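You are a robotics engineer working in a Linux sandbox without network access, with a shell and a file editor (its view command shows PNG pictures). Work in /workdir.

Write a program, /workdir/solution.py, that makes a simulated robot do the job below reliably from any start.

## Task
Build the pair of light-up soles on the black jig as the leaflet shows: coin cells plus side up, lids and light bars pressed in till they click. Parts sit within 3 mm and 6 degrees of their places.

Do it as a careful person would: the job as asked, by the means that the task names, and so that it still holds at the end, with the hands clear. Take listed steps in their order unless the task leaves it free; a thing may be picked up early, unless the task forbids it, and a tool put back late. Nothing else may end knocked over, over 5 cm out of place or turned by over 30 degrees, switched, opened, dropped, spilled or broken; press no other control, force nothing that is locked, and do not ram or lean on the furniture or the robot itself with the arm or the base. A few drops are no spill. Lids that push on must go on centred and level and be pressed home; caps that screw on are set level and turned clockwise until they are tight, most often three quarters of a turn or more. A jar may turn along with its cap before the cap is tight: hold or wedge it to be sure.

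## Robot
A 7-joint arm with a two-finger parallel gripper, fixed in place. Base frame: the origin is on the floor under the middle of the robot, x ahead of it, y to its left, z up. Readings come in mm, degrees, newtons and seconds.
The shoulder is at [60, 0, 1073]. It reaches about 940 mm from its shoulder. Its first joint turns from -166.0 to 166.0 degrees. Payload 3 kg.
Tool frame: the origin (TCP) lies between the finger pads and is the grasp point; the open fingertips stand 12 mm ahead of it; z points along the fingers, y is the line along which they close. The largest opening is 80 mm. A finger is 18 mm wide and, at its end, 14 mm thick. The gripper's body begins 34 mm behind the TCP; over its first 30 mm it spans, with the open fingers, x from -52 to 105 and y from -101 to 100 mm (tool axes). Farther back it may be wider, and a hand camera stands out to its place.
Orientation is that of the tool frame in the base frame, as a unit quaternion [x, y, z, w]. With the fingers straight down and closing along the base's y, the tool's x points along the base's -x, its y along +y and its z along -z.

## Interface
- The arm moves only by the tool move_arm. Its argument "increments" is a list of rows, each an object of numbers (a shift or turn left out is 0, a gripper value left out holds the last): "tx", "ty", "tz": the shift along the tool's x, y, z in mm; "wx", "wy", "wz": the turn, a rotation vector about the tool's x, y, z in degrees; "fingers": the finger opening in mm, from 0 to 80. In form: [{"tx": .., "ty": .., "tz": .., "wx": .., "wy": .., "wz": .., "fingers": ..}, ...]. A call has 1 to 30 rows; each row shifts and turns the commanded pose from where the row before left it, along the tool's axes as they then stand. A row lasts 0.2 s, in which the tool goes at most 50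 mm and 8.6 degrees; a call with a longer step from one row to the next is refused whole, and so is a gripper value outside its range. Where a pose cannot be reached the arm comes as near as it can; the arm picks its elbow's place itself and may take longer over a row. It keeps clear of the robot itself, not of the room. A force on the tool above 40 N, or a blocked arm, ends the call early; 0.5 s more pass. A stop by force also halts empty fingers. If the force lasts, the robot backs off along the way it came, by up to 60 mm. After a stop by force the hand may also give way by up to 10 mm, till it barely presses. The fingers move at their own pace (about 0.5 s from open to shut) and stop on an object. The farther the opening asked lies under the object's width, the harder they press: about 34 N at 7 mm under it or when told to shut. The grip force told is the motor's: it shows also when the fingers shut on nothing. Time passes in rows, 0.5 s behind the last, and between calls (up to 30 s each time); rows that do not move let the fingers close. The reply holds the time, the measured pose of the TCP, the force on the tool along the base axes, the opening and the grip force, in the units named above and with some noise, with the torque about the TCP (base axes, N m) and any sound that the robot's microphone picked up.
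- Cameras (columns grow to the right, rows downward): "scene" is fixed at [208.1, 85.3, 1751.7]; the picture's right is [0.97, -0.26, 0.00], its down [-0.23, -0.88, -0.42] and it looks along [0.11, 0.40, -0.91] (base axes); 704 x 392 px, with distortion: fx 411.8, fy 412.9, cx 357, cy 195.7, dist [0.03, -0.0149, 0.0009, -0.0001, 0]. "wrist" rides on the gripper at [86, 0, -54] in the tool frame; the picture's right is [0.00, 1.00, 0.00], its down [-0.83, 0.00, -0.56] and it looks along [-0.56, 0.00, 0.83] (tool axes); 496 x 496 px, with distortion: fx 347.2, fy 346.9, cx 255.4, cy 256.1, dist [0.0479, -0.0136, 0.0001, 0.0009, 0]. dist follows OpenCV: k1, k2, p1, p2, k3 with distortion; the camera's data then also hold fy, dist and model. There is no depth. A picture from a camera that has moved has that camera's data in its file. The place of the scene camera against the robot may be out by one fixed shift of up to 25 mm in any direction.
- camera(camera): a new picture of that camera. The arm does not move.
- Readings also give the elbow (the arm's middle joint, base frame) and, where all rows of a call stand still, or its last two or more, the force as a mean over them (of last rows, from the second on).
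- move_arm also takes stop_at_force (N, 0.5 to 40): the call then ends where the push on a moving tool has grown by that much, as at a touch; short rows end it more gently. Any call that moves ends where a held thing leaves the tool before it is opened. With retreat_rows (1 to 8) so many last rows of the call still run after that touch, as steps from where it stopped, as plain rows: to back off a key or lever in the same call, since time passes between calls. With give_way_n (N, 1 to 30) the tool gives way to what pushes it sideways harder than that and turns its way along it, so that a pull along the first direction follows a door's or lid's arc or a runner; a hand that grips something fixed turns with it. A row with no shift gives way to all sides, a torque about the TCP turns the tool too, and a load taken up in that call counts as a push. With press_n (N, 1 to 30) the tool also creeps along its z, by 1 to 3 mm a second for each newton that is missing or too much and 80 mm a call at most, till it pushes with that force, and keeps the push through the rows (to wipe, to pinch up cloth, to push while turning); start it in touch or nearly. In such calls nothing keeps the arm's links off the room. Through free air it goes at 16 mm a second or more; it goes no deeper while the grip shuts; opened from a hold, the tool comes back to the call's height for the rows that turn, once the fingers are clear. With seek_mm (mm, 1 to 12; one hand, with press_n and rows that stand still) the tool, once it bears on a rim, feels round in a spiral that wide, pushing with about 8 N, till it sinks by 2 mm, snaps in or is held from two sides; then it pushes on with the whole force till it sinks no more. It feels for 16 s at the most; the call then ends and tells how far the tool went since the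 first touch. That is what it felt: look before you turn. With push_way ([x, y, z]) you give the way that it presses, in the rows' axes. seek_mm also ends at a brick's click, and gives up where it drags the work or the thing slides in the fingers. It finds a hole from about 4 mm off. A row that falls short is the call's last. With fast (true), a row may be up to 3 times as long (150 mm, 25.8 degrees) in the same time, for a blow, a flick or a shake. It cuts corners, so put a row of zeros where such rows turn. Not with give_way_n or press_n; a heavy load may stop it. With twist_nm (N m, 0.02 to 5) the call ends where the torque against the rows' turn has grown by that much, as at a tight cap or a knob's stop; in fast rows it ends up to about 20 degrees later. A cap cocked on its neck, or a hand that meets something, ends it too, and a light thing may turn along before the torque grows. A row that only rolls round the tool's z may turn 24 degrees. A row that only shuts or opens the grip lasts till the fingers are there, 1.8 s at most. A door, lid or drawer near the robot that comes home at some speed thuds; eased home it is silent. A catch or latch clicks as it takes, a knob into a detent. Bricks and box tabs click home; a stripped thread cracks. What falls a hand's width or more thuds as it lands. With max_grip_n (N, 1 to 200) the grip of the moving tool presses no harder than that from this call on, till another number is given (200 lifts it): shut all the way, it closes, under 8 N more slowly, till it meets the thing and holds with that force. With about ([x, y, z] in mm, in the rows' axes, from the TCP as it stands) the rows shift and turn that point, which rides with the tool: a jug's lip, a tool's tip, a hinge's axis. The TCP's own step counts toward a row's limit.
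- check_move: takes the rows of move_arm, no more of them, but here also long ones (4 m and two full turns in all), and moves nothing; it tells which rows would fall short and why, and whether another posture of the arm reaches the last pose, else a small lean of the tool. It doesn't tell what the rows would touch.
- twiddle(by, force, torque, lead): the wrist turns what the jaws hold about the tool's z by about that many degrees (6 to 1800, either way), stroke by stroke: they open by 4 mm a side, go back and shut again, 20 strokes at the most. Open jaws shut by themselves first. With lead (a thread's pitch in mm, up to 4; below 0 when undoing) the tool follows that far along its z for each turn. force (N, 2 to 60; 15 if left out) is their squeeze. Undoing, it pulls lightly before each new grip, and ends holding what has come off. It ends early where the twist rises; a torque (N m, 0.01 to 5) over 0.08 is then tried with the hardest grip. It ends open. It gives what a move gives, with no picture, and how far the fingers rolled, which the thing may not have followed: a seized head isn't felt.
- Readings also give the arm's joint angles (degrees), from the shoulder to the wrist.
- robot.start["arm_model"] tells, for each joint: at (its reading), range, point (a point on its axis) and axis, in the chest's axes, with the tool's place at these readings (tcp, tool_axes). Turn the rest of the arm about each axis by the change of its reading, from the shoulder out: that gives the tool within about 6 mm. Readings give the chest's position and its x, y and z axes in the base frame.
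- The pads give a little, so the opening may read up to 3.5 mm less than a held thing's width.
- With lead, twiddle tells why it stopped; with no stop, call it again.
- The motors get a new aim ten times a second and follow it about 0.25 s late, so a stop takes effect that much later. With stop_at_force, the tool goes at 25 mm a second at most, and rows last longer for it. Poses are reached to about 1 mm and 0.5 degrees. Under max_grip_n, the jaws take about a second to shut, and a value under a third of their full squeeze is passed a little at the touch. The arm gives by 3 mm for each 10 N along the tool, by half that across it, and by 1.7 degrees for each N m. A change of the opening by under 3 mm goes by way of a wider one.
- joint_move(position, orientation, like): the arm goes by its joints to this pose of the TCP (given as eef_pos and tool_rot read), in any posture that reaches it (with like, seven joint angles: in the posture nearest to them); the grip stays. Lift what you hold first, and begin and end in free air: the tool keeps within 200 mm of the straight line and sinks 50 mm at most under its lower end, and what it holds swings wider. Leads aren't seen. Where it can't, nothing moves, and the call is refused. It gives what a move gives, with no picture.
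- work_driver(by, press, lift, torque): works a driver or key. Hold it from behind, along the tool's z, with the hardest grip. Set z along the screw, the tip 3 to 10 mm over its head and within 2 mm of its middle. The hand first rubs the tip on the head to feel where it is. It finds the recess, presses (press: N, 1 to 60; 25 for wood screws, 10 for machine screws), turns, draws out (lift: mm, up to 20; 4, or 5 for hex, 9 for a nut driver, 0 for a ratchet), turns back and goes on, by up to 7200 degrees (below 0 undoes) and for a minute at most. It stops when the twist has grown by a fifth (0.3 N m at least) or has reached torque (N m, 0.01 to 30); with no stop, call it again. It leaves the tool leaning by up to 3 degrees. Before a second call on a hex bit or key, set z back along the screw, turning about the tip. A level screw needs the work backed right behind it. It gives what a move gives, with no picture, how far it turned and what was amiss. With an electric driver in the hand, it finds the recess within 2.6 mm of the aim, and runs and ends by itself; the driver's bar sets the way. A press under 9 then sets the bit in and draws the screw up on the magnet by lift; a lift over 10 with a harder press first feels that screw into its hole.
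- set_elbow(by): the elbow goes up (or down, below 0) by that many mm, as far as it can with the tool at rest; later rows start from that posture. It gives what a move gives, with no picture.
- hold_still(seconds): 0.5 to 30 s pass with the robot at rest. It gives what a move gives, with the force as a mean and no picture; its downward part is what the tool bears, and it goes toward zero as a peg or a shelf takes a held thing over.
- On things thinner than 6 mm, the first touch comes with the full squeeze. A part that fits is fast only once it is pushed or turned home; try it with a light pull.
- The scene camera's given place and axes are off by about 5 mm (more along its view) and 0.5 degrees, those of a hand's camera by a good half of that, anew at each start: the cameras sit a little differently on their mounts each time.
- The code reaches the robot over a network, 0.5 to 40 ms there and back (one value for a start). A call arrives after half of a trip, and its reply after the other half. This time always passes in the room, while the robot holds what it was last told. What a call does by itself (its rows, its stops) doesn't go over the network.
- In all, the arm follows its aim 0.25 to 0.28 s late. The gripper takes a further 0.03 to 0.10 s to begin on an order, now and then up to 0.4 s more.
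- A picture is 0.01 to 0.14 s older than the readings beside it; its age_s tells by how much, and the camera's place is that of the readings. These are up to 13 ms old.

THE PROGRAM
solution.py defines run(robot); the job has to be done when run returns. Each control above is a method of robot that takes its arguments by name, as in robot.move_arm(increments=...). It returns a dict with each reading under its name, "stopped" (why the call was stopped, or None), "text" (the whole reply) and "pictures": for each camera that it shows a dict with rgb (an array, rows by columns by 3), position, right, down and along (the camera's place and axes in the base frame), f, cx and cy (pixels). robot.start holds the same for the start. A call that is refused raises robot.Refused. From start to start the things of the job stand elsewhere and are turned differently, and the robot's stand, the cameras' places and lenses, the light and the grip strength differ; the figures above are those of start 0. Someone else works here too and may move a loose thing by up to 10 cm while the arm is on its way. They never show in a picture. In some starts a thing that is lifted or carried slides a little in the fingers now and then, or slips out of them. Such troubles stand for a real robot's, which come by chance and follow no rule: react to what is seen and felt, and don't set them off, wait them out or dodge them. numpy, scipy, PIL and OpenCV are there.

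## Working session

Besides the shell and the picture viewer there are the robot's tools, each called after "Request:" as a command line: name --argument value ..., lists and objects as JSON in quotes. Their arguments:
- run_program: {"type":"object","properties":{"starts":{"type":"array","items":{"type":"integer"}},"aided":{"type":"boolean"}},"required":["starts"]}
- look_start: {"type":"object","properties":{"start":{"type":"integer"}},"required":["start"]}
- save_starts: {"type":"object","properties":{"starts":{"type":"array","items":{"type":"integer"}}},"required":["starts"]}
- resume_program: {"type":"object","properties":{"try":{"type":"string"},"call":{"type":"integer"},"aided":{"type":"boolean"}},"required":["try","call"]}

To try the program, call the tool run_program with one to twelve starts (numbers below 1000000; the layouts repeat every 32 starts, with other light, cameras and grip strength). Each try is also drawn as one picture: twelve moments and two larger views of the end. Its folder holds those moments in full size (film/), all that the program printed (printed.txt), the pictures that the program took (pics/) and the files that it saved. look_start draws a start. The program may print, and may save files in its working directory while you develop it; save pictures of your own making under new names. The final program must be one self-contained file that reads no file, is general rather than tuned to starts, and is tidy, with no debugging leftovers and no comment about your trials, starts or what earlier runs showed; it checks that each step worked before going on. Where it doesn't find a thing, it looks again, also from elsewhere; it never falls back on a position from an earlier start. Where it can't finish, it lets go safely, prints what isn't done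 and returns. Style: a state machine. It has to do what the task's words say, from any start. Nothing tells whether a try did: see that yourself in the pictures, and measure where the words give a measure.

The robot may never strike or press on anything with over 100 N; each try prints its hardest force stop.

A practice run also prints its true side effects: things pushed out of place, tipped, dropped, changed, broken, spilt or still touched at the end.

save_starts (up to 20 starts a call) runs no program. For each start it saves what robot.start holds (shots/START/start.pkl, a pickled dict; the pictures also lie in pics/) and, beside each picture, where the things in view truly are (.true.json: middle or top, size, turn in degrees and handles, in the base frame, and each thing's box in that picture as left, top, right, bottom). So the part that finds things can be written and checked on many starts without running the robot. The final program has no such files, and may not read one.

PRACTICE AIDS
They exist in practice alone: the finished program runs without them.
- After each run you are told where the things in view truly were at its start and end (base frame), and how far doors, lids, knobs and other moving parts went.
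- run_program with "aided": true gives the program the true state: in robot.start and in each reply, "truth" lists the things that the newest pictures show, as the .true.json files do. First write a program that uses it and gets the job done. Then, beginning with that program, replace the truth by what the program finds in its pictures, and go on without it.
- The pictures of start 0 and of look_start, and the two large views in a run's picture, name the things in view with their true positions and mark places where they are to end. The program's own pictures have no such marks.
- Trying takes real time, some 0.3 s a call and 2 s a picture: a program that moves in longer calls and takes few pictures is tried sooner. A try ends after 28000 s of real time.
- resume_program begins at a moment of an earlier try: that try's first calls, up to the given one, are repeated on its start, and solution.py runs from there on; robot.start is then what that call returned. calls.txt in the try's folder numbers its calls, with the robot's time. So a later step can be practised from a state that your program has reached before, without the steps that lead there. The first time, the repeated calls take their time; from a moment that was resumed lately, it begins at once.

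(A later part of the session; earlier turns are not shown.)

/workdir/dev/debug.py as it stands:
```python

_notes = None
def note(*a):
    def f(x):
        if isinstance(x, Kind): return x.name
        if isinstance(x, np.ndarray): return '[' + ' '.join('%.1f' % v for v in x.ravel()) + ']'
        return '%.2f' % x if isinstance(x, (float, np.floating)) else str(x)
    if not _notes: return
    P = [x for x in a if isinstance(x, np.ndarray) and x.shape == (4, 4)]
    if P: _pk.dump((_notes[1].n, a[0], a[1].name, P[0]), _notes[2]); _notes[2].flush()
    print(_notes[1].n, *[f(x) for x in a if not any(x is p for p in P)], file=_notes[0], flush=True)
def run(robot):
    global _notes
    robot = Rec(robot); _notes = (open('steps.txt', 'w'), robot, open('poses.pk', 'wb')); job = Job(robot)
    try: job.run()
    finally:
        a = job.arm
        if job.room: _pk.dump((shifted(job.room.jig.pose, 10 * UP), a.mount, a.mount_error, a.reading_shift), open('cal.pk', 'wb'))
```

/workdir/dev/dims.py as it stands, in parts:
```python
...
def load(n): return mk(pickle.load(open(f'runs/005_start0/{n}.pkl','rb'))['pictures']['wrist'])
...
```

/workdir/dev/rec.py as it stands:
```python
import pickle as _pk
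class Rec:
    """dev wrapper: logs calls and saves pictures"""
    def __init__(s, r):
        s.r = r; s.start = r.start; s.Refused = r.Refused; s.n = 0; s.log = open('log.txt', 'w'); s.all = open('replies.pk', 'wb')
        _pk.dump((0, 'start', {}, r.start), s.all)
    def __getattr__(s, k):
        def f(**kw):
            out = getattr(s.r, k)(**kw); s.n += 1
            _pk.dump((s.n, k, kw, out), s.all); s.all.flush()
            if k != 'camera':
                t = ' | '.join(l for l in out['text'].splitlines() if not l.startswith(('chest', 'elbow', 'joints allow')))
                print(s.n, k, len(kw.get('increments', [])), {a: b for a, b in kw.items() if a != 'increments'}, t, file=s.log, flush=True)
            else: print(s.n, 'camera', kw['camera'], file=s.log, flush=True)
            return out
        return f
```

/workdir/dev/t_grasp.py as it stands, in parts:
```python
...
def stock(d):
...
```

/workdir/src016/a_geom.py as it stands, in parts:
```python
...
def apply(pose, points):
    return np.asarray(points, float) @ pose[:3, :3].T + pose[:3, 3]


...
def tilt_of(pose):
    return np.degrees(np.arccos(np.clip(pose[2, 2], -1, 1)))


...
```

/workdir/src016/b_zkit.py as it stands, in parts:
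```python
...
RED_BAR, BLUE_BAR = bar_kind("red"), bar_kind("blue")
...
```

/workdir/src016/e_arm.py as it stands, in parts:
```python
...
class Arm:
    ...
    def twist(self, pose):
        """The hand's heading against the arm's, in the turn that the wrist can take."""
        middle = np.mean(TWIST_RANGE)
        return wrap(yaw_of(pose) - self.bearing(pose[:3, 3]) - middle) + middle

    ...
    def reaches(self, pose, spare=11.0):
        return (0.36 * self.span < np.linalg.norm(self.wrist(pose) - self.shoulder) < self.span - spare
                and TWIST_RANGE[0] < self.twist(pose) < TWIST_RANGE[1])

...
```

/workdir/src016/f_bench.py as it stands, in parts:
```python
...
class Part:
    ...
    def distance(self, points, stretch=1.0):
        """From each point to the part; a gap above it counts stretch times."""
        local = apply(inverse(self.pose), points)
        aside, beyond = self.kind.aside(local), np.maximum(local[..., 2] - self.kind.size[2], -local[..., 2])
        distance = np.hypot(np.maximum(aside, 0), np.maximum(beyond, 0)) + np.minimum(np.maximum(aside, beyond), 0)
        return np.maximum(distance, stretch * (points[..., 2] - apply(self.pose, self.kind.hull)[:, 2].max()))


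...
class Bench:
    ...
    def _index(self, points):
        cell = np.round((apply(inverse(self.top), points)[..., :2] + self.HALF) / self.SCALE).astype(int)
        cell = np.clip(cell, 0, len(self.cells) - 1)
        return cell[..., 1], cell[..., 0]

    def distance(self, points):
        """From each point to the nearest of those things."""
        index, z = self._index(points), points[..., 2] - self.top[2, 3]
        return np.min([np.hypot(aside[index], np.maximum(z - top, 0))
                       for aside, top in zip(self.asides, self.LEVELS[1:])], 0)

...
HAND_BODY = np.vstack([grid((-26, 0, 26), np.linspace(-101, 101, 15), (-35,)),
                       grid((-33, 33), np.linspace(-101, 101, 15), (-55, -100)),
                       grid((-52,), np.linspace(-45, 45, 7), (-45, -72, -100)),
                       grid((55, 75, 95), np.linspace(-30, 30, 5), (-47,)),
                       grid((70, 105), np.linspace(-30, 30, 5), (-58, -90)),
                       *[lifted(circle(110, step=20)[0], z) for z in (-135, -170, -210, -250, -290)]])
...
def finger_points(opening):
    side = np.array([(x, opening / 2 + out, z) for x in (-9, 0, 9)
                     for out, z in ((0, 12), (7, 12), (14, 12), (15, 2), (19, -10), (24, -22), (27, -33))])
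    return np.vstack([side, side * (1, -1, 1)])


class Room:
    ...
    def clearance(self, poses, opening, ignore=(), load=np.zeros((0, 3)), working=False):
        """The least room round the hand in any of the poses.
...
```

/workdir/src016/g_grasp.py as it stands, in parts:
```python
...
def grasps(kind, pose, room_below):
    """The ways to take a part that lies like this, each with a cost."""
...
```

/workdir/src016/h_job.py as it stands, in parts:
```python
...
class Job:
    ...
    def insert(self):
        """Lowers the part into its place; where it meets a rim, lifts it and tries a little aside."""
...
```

```bash
cd /workdir && for s in 67 68 69; do grep -h "track \(left\|right\) sole" runs/016_start$s/steps.txt | awk -v s=$s '{x=$6;y=$7; gsub(/[][]/,"",x); gsub(/[][]/,"",y); if (x*x+y*y>0.6) print s,$0}'; done; sed -n '/== red light bar in the right/,/== blue/p' runs/016_start67/steps.txt; python - <<'EOF'
import json
d=json.load(open('shots/0/pics/000_scene.true.json')); print(d.keys()); print([ (t['name'],t['centre'],t.get('turn_deg',t.get('yaw'))) for t in d['things'] if 'jig' in t['name'] or 'place' in t['name']]); print(d['things'][0]); print({k:v for k,v in d.items() if k!='things'})
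EOF
cat > /tmp/t1.py <<'EOF'
import sys; sys.path.insert(0,'dev')
from t_grasp import *
job,V=stock('runs/016_start70'); room,arm=job.room,job.arm
p=[p for p in room.parts if p.kind is BLUE_BAR and p.pose[1,3]<150][0]
for cost,g in grasps(p.kind,p.pose,0):
    t=p.pose@g.tool
    if cost<5: print(f'w{g.width:.0f} p{180-tilt_of(t):.0f} tw{arm.twist(t):.0f} r{arm.reaches(t)} c{room.clearance([t],g.opening,[p],working=True):.1f} body{room.distance(apply(t,HAND_BODY)).min():.0f} tips{room.distance(apply(t,finger_points(g.opening)),[p]).min():.0f}',end=' | ')
h=sum(s.astype(float) for s in room.bench.solids); im=cv2.applyColorMap((h*22).astype(np.uint8),cv2.COLORMAP_JET); im[room.bench.inland==0]=90
for p in room.parts:
  for q in apply(p.pose,p.kind.hull): a,b=room.bench._index(q); im[a,b]=255
cv2.imwrite('pics/a.png',cv2.resize(im[::-1][40:280],None,fx=2.5,fy=2.5,interpolation=0))
EOF
python /tmp/t1.py
```

```text
67 138 track left sole 0.91 [-1.0 0.1] 0.20
67 409 track left sole 0.92 [-1.5 -0.5] -0.61
67 439 track right sole 0.85 [1.4 -0.1] 0.31
69 171 track right sole 0.93 [0.1 0.9] 0.00
69 173 track right sole 0.83 [-0.3 -0.9] -0.06
303 == red light bar in the right sole [596.3 335.5 740.0] pitch 0.02 twist 12.66 width 8.90
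305 track red light bar 0.99 [0.1 0.0] -0.03
308 at [0.6 -0.1 -0.1]
310 gripped red light bar 8.20 0.84 [-0.3 0.0 0.1]
312 !! it slipped from the fingers
318 sighting 0.90 [67.7 -4.5 27.6]
324 sighting 0.86 [67.7 -4.9 27.6]
324 examined 0.89 [68.0 -6.2 31.6] 0.54
324 found [68.0 -6.2 31.6] 0.54
326 track right sole 0.93 [0.2 0.4] -0.01
326 track red light bar 0.99 [-0.2 1.2] -0.18
329 pressed 12.00 0.04 snapsnap
330 == blue light bar in the left sole [274.2 552.3 740.0] pitch 0.03 twist 97.28 width 8.90
dict_keys(['time_s', 'things'])
[]
{'name': 'left trainer sole', 'centre': [246.0, 597.0, 751.0], 'size': [72.0, 181.0, 22.0], 'yaw': -44.0, 'tilt': 0, 'foot_top_z': [740.0, 762.0], 'box': [299, 157, 345, 215]}
{'time_s': 0.0}Traceback (most recent call last):
  File "/tmp/t1.py", line 4, in <module>
    p=[p for p in room.parts if p.kind is BLUE_BAR and p.pose[1,3]<150][0]
      ~~~~~~~~~~~~~~~~~~~~~~~~~~~~~~~~~~~~~~~~~~~~~~~~~~~~~~~~~~~~~~~~~^^^
IndexError: list index out of range
```

View /workdir/pics/a.png

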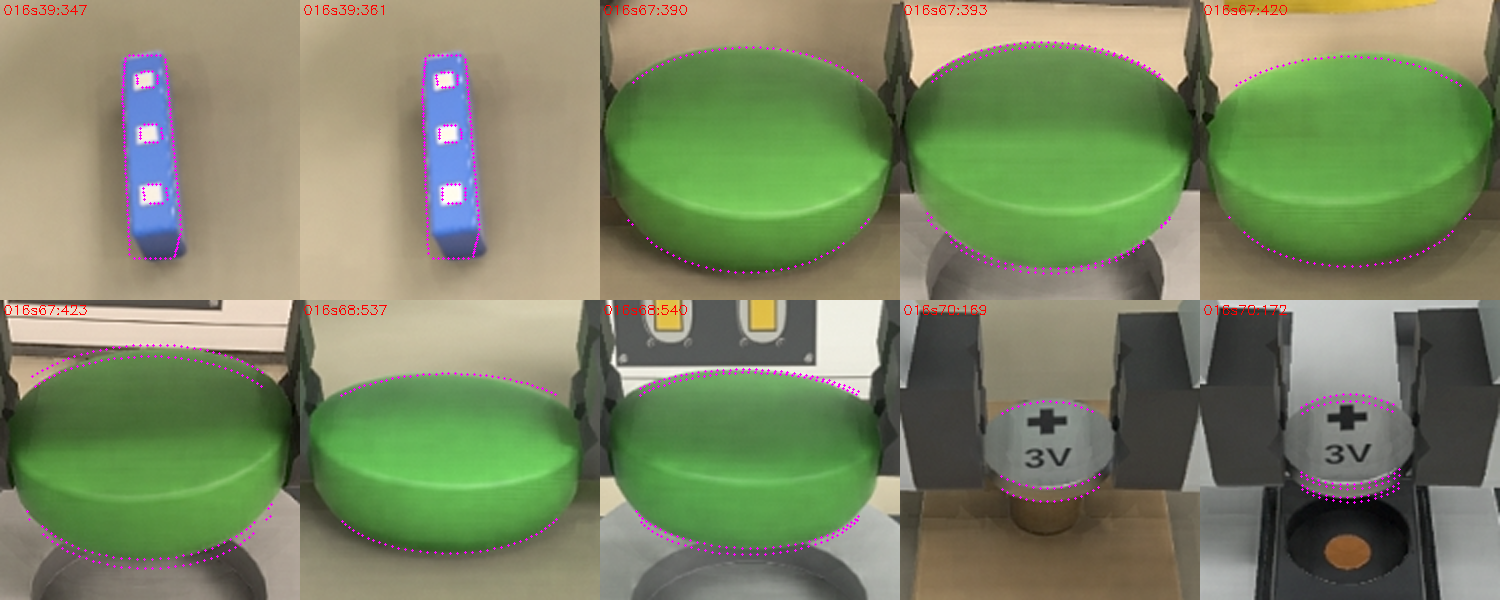

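View /workdir/runs/016_start67/film.png

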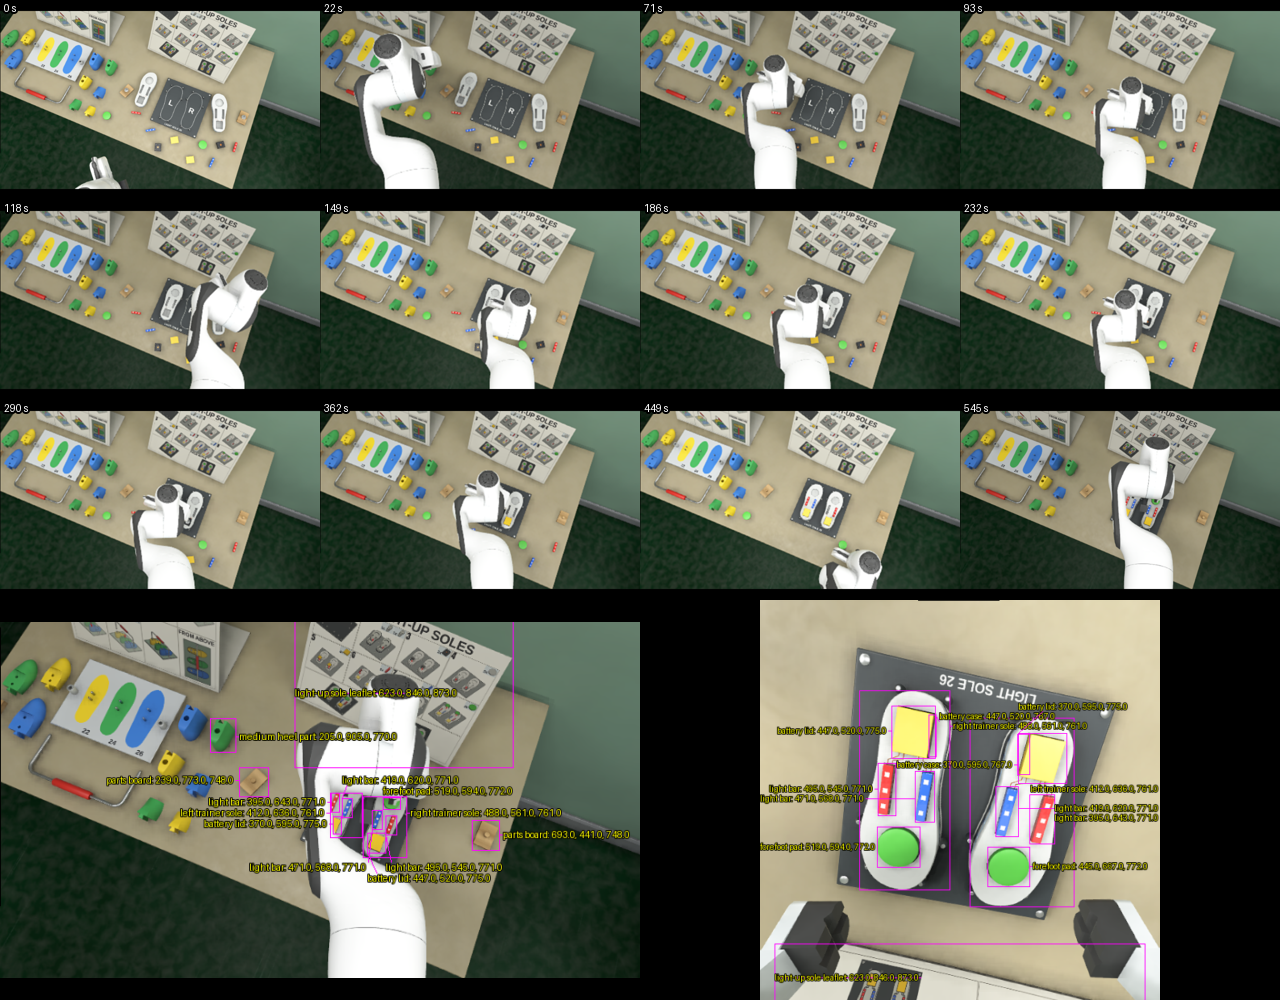

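```bash
cd /workdir && wc -l src/*.py && cat build.sh final.sh
```

```text
  104 src/a_geom.py
   95 src/b_shapes.py
  130 src/b_zkit.py
  210 src/c_view.py
   93 src/d_jig.py
  147 src/d_parts.py
  157 src/e_arm.py
  215 src/f_bench.py
  164 src/g_grasp.py
  517 src/h_job.py
 1832 total
#!/bin/sh
# dev build: with the recorder and notes
cd /workdir && cat src/*.py dev/rec.py dev/debug.py > solution.py && python -m py_compile solution.py
#!/bin/sh
# final build: no recorder, no notes
cd /workdir && cat src/*.py | grep -v '^ *note(' > solution.py && python -m py_compile solution.py
```

```bash
cd /workdir && cat src/h_job.py
```

```text
# ---------------------------------------------------------------- the job

ROUGH_JIG_HEIGHT = 750.0
HOVER, CARRY_HEIGHT = 58.0, 50.0
MOST_STATES = 120


class GiveUp(Exception):
    """The job cannot go on."""


class Setback(Exception):
    """The step in hand went wrong and has to be taken up anew."""


def level_axes(pose):
    return level((0, 0, 0), yaw_of(pose))[:3, :3]


class Job:
    """The state machine. A state is a method that returns the next one.

    part: the part being worked on; held: its pose in the tool's frame while it is in the fingers.
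    clues: places where it may be if it is lost; shunned: grasps of it that have failed.
    """

    def __init__(self, robot):
        self.robot, self.arm = robot, Arm(robot)
        self.plan = leaflet()
        self.steps = list(self.plan)
        self.room = self.table_tint = None
        self.views = []
        self.part = self.grasp = self.held = self.turn = None
        self.clues, self.shunned = [], []

    def run(self):
        state = self.locate_jig
        try:
            while state:
                if self.steps:
                    self.step.effort += 1
                    if self.step.effort > MOST_STATES:
                        raise GiveUp(f"the {self.step.name} would not go in")
                try:
                    state = state()
                except Setback as trouble:
                    print(f"{self.step.name}: {trouble}")
                    note("!!", trouble)
                    state = self.recover
        except (GiveUp, self.robot.Refused) as reason:
            self.withdraw()
            print(f"Stopped: {reason}. Not done: {', '.join(step.name for step in self.steps) or 'the last check'}.")

    # ---- the step in hand

    @property
    def step(self):
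        return self.steps[0]

    @property
    def base(self):
        return self.step.on.part if self.step.on else self.room.jig

    @property
    def seat(self):
        return self.base.pose @ self.step.offset

    @property
    def seated_tool(self):
        """The tool's pose with the held part on its seat."""
        return self.seat @ self.turn @ inverse(self.held)

    # ---- moving and looking

    def travel(self, goal, fingers=None):
        arm = self.arm
        if self.room is None or self.room.bench is None:
            poses = arm.arc(arm.aim, goal)
        elif self.held is None:
            poses = self.room.route(goal, max(arm.opening, fingers or 0))
        else:
            poses = self.room.route(goal, arm.opening, apply(self.held, self.part.kind.hull[::3]), 25)
        path = [arm.aim] + poses
        stopped = arm.follow(poses, fingers)
        self.check_hold(path)
        if stopped:
            raise (Setback if self.room and self.room.parts and self.steps else GiveUp)(stopped)

    def rise(self, height):
        """Brings the fingertips, or the foot of what they hold, up to a height over the table."""
        arm = self.arm
        low = arm.aim[2, 3] - FINGERTIP if self.held is None else self.part.kind.lowest(arm.aim @ self.held)
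        if low < self.room.table + height - 1:
            arm.ease(shifted(arm.aim, (self.room.table + height - low) * UP), step=10)

    def check_hold(self, path=()):
        """Raises a setback if the part has left the fingers, which shows a few rows late on a path."""
        if self.held is not None and abs(self.arm.opening + 1 - self.grasp.width) > min(3.5, 0.6 * self.grasp.width):
            tool = self.arm.tool
            if path:
                tool = path[max(0, np.argmin([np.linalg.norm(pose - tool) for pose in path]) - 2)]
            self.clues.insert(0, apply(tool @ self.held, self.part.kind.middle))
            if self.arm.opening < 1.5:
                self.held = None
            raise Setback("it slipped from the fingers" if self.held is None else "it turned in the fingers")

    def release(self):
        """Opens the fingers by stages, so that they do not flick the part."""
        self.part.pose, self.held = self.arm.tool @ self.held, None
        self.clues.insert(0, self.part.middle)
        self.arm.grip(*(self.arm.opening + np.array([-3.5, 0, 3.5, RELEASE + 0.8])))

    def look(self):
        view = self.arm.look()
        if self.table_tint is not None:
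            view.sort_colours(self.table_tint)
        return view

    def look_at(self, target, *ways):
        """Pictures of a place, one for each (turn, slant, distance) that can be had."""
        views = []
        for way in ways:
            pose = self.room.vantage(target, *way)
            if pose is not None:
                self.travel(pose, fingers=80)
                views.append(self.look())
        return views

    def shades(self, kind, middle):
        """The boxes of the parts that may hide one of this kind at this point."""
        return [(part.pose, part.kind.low, part.kind.high - UP * (part.kind is CASE)) for part in self.room.parts
                if 1 < np.linalg.norm(part.middle - middle) < part.kind.radius + kind.radius + 30]

    def track(self, part, views):
        """Brings a resting part's pose up to date; returns whether the pictures show it there."""
        kind = part.kind
        shape = kind.seated if part.base else kind.shape
        shades = self.shades(kind, part.middle) if shape is kind.shape else []
        if self.held is not None:
            shades.append((views[0].tool @ self.held, self.part.kind.low - 1, self.part.kind.high + 1))
        slack = (1.5, 1.5, 0.02, 0.02, 0.02, 3 if shape is kind.shape and kind.period else 0.01)
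        guesses = [part.pose] + search(shape, [part.pose], lattice(3, 0, 0.75), views, shades)
        pose, support = max((fit(shape, guess, views, slack, (3, 2, 1.5), shades=shades) for guess in guesses),
                            key=lambda result: result[1])
        note("track", kind, pose, support, (inverse(part.pose) @ pose)[:2, 3], yaw_of(inverse(part.pose) @ pose))
        if support > 0.55:
            self.room.relocate(part, pose)
        return support > 0.55

    def track_sole(self, view):
        """Follows the sole being worked on, which has some play between the jig's pins."""
        for part in self.base.stack:
            if part.kind.is_sole and unit(view.eye - self.seat[:3, 3])[2] > 0.5:
                self.track(part, [view])

    def has_slid(self, view):
        """Brings the held part's pose up to date; returns whether it has moved in the fingers."""
        kind, pose, axes = self.part.kind, view.tool @ self.held, level_axes(view.tool)
        outline = kind.shape if kind.is_sole else kind.shape.silhouette()
        still = fit(outline, pose, [view], (0.05, 0.05, 0.05, 0.2, 0.2, 0.2), (2, 1.5), axes)[1]
        note("in hand", kind, pose, still)
        if still > 0.6:
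            return False
        pivot = apply(view.tool, (0, 0, FINGERTIP - 3))
        swung = [about(pivot, frame(turn=angle * view.tool[:3, 1])) @ pose for angle in range(-44, 45, 4)]
        guesses = search(kind.shape, swung, grid((0,), (0,), np.arange(-11, 1.1, 0.5)), [view])[:4]
        fits = [fit(kind.shape, guess, [view], (0.05, 0.05, 2, 0.5, 4, 0.5), (3, 2, 1.5), axes)[0] for guess in guesses]
        moved, support = max((fit(outline, guess, [view], np.full(6, 0.01), (1.5,)) for guess in fits),
                             key=lambda result: result[1] * (touch_area(kind, inverse(result[0]) @ view.tool) > 0))
        note("maybe slid", kind, moved, support, (apply(moved, self.part.kind.middle) - apply(pose, self.part.kind.middle)) @ axes, turn_of(moved @ inverse(pose)) @ axes)
        if support < max(0.7, still + 0.25):
            return False
        note("!! slid")
        self.held = inverse(view.tool) @ moved
        return True

    # ---- states: getting to know the table

    def locate_jig(self):
        arm = self.arm
        home = at_height(arm.aim, max(arm.aim[2, 3], ROUGH_JIG_HEIGHT + 340))
        arm.move(home, fingers=80)
        for swing in (0, -55, -110, 40):
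            self.travel(level(arm.shoulder, swing) @ level(-arm.shoulder) @ home)
            views = [View(picture) for picture in self.robot.start["pictures"].values()] if swing == 0 else [arm.overview(), arm.look()]
            jig, score = max((find_jig(view, ROUGH_JIG_HEIGHT) for view in views), key=lambda result: result[1])
            if score > 0.3:
                self.room = Room(arm, jig)
                self.views = self.look_at(jig[:3, 3], (0, 25, 420))
                jig, score = find_jig(self.views[0], ROUGH_JIG_HEIGHT) if self.views else (None, 0)
            if score > 0.3:
                self.room, view = Room(arm, jig), self.views[0]
                ring = np.vstack([rectangle(JIG_SIDE + more, JIG_SIDE + more, step=4)[0] for more in (30, 50, 70)])
                ring = apply(self.room.jig.pose, lifted(ring, 0))
                self.table_tint = np.median(view.colours(view.project(ring[view.sees(ring)]), view.tint), 0)
                view.sort_colours(self.table_tint)
                return self.survey
        raise GiveUp("the jig is nowhere to be seen")

    def sweep(self, turn=0, slant=10):
        """Pictures of the table round the jig."""
        return [view for x, y in ((290, -130), (290, 130), (0, 130), (0, -150), (-290, -130), (-290, 130))
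                for view in self.look_at(apply(self.room.jig.pose, (x, y, 0)), (turn, slant, 390))]

    def survey(self):
        self.views += self.sweep()
        self.room.chart(self.views)
        for x, y in ((-470, 110), (-470, -150), (470, -150), (470, 110)):
            place = apply(self.room.jig.pose, (x, y, 0))
            if self.room.bench.edge_distance(place) > 0:
                self.views += self.look_at(place, (0, 5, 390))
        return self.calibrate_camera

    def calibrate_camera(self):
        arm, jig = self.arm, shifted(self.room.jig.pose, JIG_THICK * UP)
        for more in (0, 25):
            views = self.look_at(jig[:3, 3], *[(turn, slant, distance + more) for turn, slant, distance in (
                (0, 10, 250), (-85, 34, 220), (-40, 50, 190), (0, 40, 170), (45, 50, 190), (90, 34, 220), (125, 12, 250))])
            arm.learn_mount()
            found, arm.mount_error, misfit = calibrate(self.views[:1] + views, shifted(jig, arm.reading_shift))
            note("calibrated", misfit, found[:3, 3] - arm.reading_shift)
            if misfit < 0.25:
                self.views = [arm.correct(view) for view in self.views + views]
                self.room = Room(arm, shifted(found, -arm.reading_shift))
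                return self.take_stock
        raise GiveUp("the hand camera's pictures of the jig do not agree")

    def take_stock(self):
        room = self.room
        views = [view for view in self.views if view.eye[2] > room.table + 240]
        for kind in KINDS:
            count = 1 if kind in SOLES.values() else 2
            room.parts += [Part(kind, pose) for pose in identify(kind, views, room.jig.pose, 520)[:count]]
        room.parts += [Part(CELL, shifted(part.pose, POST_TOP * UP)) for part in room.parts if part.kind is BOARD]
        room.chart(self.views)
        note("stock", len(room.parts))
        return self.choose

    # ---- states: one step of the leaflet

    def choose(self):
        loose = [part for part in self.room.parts if part.kind is self.step.kind and not part.built_in]
        for part in sorted(loose, key=lambda part: (part is not self.part, gap(part.pose, self.seat))):
            grasp = choose_grasp(self.room, part, self.seat, self.base, self.shunned)
            if grasp:
                self.part, self.grasp, self.clues = part, grasp, [part.middle]
                note("==", self.step.name, self.part.pose[:3, 3], "pitch", 180 - tilt_of(part.pose @ grasp.tool), "twist", self.arm.twist(self.part.pose @ self.grasp.tool), "width", self.grasp.width)
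                return self.approach
            if part is self.part:
                break
        if loose:
            raise GiveUp(f"the fingers cannot get at the {self.step.kind.name}")
        return self.seek

    def approach(self):
        part, planned = self.part, self.part.pose
        self.travel(self.arm.drawn_in(shifted(planned @ self.grasp.tool, HOVER * UP)), fingers=self.grasp.opening)
        if not self.track(part, [self.look()]):
            raise Setback("it is not where it was")
        moved = gap(planned, part.pose) > 4 or abs(yaw_of(part.pose @ inverse(planned))) > 6
        return self.choose if moved else self.pick

    def pick(self):
        arm, part = self.arm, self.part
        tool = part.pose @ self.grasp.tool
        self.shunned.append(tool)
        arm.ease(shifted(tool, 26 * UP), step=8)
        if arm.home_in(shifted(tool, 5 * UP), 0.8, step=4, stop_at_force=4.0):
            raise Setback("the hand met something on its way down")
        arm.ease(tool, step=2.5, stop_at_force=4.0)
        if arm.tool[2, 3] - tool[2, 3] > 0.1 * part.kind.size[2]:
            arm.ease(shifted(tool, -0.2 * UP), stop_at_force=4.0)
        note("at", (inverse(tool) @ arm.tool)[:3, 3])
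        arm.grip(0)
        if abs(arm.opening + 1 - self.grasp.width) > min(2.5, 0.5 * self.grasp.width):
            arm.grip(self.grasp.opening)
            raise Setback("the fingers did not get it")

        # The fingers have centred and squared the part; the picture shows where it now stands.
        view, planned = self.look(), self.grasp.held
        self.held = shifted(planned, (inverse(view.tool) @ tool)[:3, 3] * (1, 0, 1))
        pose, axes = view.tool @ self.held, level_axes(view.tool)
        if self.grasp.skew or tilt_of(part.pose) > 1:
            pose = search(part.kind.shape, [pose], np.outer(np.arange(-3, 3.1, 0.5), axes[:, 0]), [view])[0]
        lean = 2 if tilt_of(part.pose) > 1 else 0.1
        slack = (1, 0.7, 0.03, lean, lean, 1.5) if part.kind.is_sole else (1, 0.03, 0.03, lean, lean, 0.3)
        pose, support = fit(part.kind.shape, pose, [view], slack, (4, 3, 2, 1.5), axes)
        if support > 0.7:
            self.held = inverse(view.tool) @ pose
        note("gripped", part.kind, pose, arm.opening, support, self.held[:3, 3] - planned[:3, 3])
        self.room.parts.remove(part)
        part.base = None
        if self.near_seat(part.pose):
            # It only needs shifting, and a lid that has caught its case must not draw it out.
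            self.turn = level((0, 0, 0), round(yaw_of(inverse(self.seat) @ part.pose) / (part.kind.period or 1)) * (part.kind.period or 1))
            self.shunned.pop()
            return self.insert
        self.rise(max(CARRY_HEIGHT, part.kind.lowest(part.pose) - self.room.table + 15))
        self.check_hold()
        self.shunned.pop()
        return self.carry

    def carry(self):
        ways = seatings(self.room, self.part.kind, self.held, self.grasp.width, self.seat, self.base)
        if not ways:
            return self.set_down
        self.turn = inverse(self.seat) @ ways[0][1]
        self.travel(at_height(ways[0][1], self.room.table + CARRY_HEIGHT) @ inverse(self.held))
        view = self.look()
        if self.has_slid(view):
            return self.carry
        self.track_sole(view)
        return self.insert

    def insert(self):
        """Lowers the part into its place; where it meets a rim, lifts it and tries a little aside."""
        arm, part, step = self.arm, self.part, self.step
        arm.heard = ""
        arm.ease(shifted(self.seated_tool, (step.depth + 4) * UP))
        for aside in ((0, 0), (0, 0), (1, 0), (-1, 0), (0, 1), (0, -1), (2.2, 0), (-2.2, 0)):
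            self.check_hold()
            view = self.look()
            if self.has_slid(view):
                self.rise(CARRY_HEIGHT)
                return self.carry
            self.track_sole(view)
            tool = shifted(self.seated_tool, level_axes(view.tool) @ (*aside, 0))
            # The fingertips stop short of a deep pocket's rim, and the part drops the rest of the way.
            foot = protrusion(self.held)
            short = max(step.rim - foot + np.clip(foot / 2, 0.3, 0.7), -2.0 * step.clicks)
            blocked = False
            for height in sorted({step.depth + 1, max(step.rim + 1, 3)}, reverse=True):
                blocked = blocked or arm.home_in(shifted(tool, max(height, short) * UP), 0.35, step=1.5, stop_at_force=3.5)
            blocked = blocked or arm.ease(shifted(tool, short * UP), step=1, give=2.0, stop_at_force=5.0)
            self.check_hold()
            left = arm.tool[2, 3] - tool[2, 3] - max(short, 0)
            note("down", (inverse(self.seat) @ arm.tool @ self.held)[:3, 3], "left", left, bool(blocked), arm.force, arm.heard)
            if arm.heard or left < 1.2:
                self.release()
                arm.ease(shifted(arm.aim, 25 * UP), step=10)
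                self.room.parts.append(part)
                return self.check
            note("!! hop")
            arm.ease(shifted(arm.aim, 2.5 * UP))
        self.rise(CARRY_HEIGHT)
        return self.set_down

    def near_seat(self, pose):
        """Whether a part lies upright at its seat, if not yet all the way in."""
        miss, period = inverse(self.seat) @ pose, self.step.kind.period
        return (np.hypot(*miss[:2, 3]) < 3 and miss[2, 3] < self.step.depth + 1 and tilt_of(miss) < 6
                and (not period or abs(wrap(yaw_of(miss), period)) < 6))

    def pressing_pose(self):
        """The tool's pose with the shut fingers on the seated part."""
        kind = self.step.kind
        top = (0, kind.grip_y, max(kind.size[2], self.step.depth) + FINGERTIP)
        return min((self.seat @ hand_pose(top, heading) for heading in (90, 270)),
                   key=lambda pose: abs(self.arm.twist(pose) - EASY_TWIST))

    def check(self):
        part, step = self.part, self.step
        part.pose, part.base = self.seat, self.base
        self.travel(shifted(self.pressing_pose(), 45 * UP), fingers=0)
        view = self.look()
        self.track_sole(view)
        if not self.track(part, [view]) or (part.kind is CELL and not looks_right(CELL, part.pose, [view])):
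            raise Setback("it does not lie in its place")
        step.placings += 1
        if part.kind.is_sole and gap(part.pose, self.seat) > (1.4 if step.placings < 3 else 2.4):
            return self.choose
        if gap(part.pose, self.seat) > 2.5:
            raise Setback("it lies beside its place")
        return self.press

    def press(self):
        arm, part, step, tool = self.arm, self.part, self.step, self.pressing_pose()
        arm.ease(shifted(tool, 10 * UP), step=10)
        arm.ease(shifted(tool, -3 * UP), step=1.5, stop_at_force=3.0)
        for force in (12.0, 25.0) if step.clicks else (4.0, 10.0):
            arm.follow([arm.aim] * 4, rest=0, press_n=force)
            proud = arm.tool[2, 3] - tool[2, 3]
            note("pressed", force, proud, arm.heard)
            if proud > 4 or (proud < 0.7 and (arm.heard or force > 20 or not step.clicks)):
                break
        arm.ease(shifted(tool, 25 * UP), step=10)
        if abs(proud) > 0.7:
            step.jammed = True
            raise Setback("it does not go home")
        if part.kind is not CASE and not part.kind.is_sole:
            part.pose = self.seat
        part.built_in, step.part = True, part
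        self.steps.pop(0)
        self.part, self.clues, self.shunned = None, [], []
        return self.choose if self.steps else self.inspect

    def inspect(self):
        """A last look at all that shows of the work; what is out of place is done again."""
        views = self.look_at(self.room.jig.middle + SOLE_TOP * UP, (40, 20, 250), (0, 8, 260))
        for step in self.plan:
            part, base = step.part, step.on.part if step.on else self.room.jig
            if step.kind not in (CASE, CELL) and not (self.track(part, views) and gap(part.pose, base.pose @ step.offset) < 2.7):
                self.steps.append(step)
            note("final", step.name, (inverse(base.pose @ step.offset) @ part.pose)[:2, 3])
        if self.steps:
            raise GiveUp("the last look shows parts out of place")
        print("Both soles are built.")

    # ---- states: when something has gone amiss

    def set_down(self):
        """Lays the held part on a free spot of the table, to be taken anew."""
        arm, room, kind = self.arm, self.room, self.part.kind
        self.check_hold()
        tool = free_spot(room, kind, self.held, arm.opening)
        if tool is None:
            raise GiveUp(f"there is no room to lay the {kind.name} down")
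        note("!! set down", tool[:3, 3], 180 - tilt_of(tool))
        self.travel(shifted(tool, 40 * UP))
        self.lay_down()
        self.clues = self.clues[:1]
        return self.choose if self.examine(self.part.middle) else self.seek

    def lay_down(self):
        """Lowers what is held till it touches, and lets go."""
        arm = self.arm
        arm.ease(at_height(arm.aim, self.room.table), step=2, stop_at_force=3.0)
        self.release()
        self.rise(CARRY_HEIGHT)

    def recover(self):
        room, part = self.room, self.part
        self.rise(CARRY_HEIGHT)
        if self.held is not None:
            self.grasp.width = self.arm.opening + 1
            return self.set_down
        if part in room.parts:
            gone = (part, room.board_under(part) if part.kind is CELL else None)
            room.parts = [other for other in room.parts if other not in gone]
        return self.seek

    def seek(self):
        """Looks for a part that is not among the known ones: at the clues first, then all over the table."""
        room = self.room
        clues = self.clues or [room.jig.middle]
        others = [place for place in apply(room.jig.pose, grid(range(-440, 441, 220), (-190, 0, 190), (0,)))
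                  if room.bench.edge_distance(place + 60 * unit(room.jig.middle - place)) > 0]
        searched = []
        for place in clues + sorted(others, key=lambda place: np.linalg.norm(place - clues[0])):
            place = np.array([*place[:2], room.table])
            if all(np.linalg.norm(place - other) > 70 for other in searched):
                searched.append(place)
                views = self.look_at(place, (-45, 26, 280), (0, 6, 290), (50, 26, 280))
                if views and any(self.examine(middle) for middle in self.sightings(views, place, 170)):
                    jammed, self.step.jammed = self.step.jammed, False
                    return self.check if self.near_seat(self.part.pose) and not jammed else self.choose
        raise GiveUp(f"no {self.step.kind.name} is to be found")

    def sightings(self, views, place, half):
        """The middles at which pictures of a place may show the missing part, the likeliest first."""
        room, kind = self.room, self.step.kind
        table = level((*place[:2], room.table))
        if kind is CELL:
            room.parts += [Part(BOARD, pose) for pose in identify(BOARD, views, table, half)
                           if room.board_under(Part(CELL, pose)) is None]
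        rated = [(score, apply(pose, kind.middle)) for z in (0, 10, 21, 32) if kind.colour
                 for score, pose in spots(kind, views, shifted(table, z * UP), half)]
        if kind in (CELL, CASE):
            # Their colours do not set them off from the jig.
            places = apply(table, lattice(half, 0, 1.5 if kind is CELL else 2.5))
            places[:, 2] = room.ground(places)
            places = places[(places[:, 2] > room.table) | (kind is CELL)]
            for middle in comb(kind, views, places) if len(places) else ():
                pose, support = locate(kind, views, middle)
                if support > 0.55:
                    rated.append((support - 0.2, apply(pose, kind.middle)))
        known = [part for part in room.parts if part.kind.colour == kind.colour]
        tried = []
        for score, middle in sorted(rated, key=lambda pair: -pair[0]):
            if (all(part.distance(middle) > 3 for part in known) and all(np.linalg.norm(middle - other) > 25 for other in tried)
                    and room.bench.distance(np.array([*middle[:2], room.table + 30])) > 0
                    and room.bench.edge_distance(middle) > 0 and len(tried) < 4):
                tried.append(middle)
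                note("sighting", score, apply(inverse(room.jig.pose), middle))
                yield middle

    def examine(self, middle):
        """Takes a close look at a place; if the missing part is there, it becomes the one being worked on."""
        room, kind = self.room, self.step.kind
        distance = 150 + 1.2 * kind.radius
        views = self.look_at(middle, (55, 35, distance), (0, 10, distance + 20), (-55, 35, distance))
        shades = self.shades(kind, middle)
        middle = next(self.sightings(views, middle, kind.radius + 30), middle) if views else middle
        pose, support = locate(kind, views, middle, shades)
        if support < 0.8:
            pose, support = locate(kind, views, middle, shades, leaning=True)
        note("examined", support, *([apply(inverse(room.jig.pose) @ pose, kind.middle), tilt_of(pose)] if support else []))
        if support < 0.6:
            return False
        self.part = Part(kind, settle(kind, pose, views, room.ground(apply(pose, kind.middle))))
        note("found", apply(inverse(room.jig.pose), self.part.middle), tilt_of(self.part.pose))
        room.parts = [part for part in room.parts if part.kind is not kind or part.built_in
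                      or np.linalg.norm(part.middle - self.part.middle) > 6] + [self.part]
        if room.bench.distance(self.part.middle) < 2:
            room.bench.clear(self.part)
        return True

    def withdraw(self):
        """Ends the work early: lays down what is held and lifts the hand clear."""
        if self.held is not None:
            self.lay_down()
        if self.room:
            self.rise(2 * CARRY_HEIGHT)


def run(robot):
    Job(robot).run()
```

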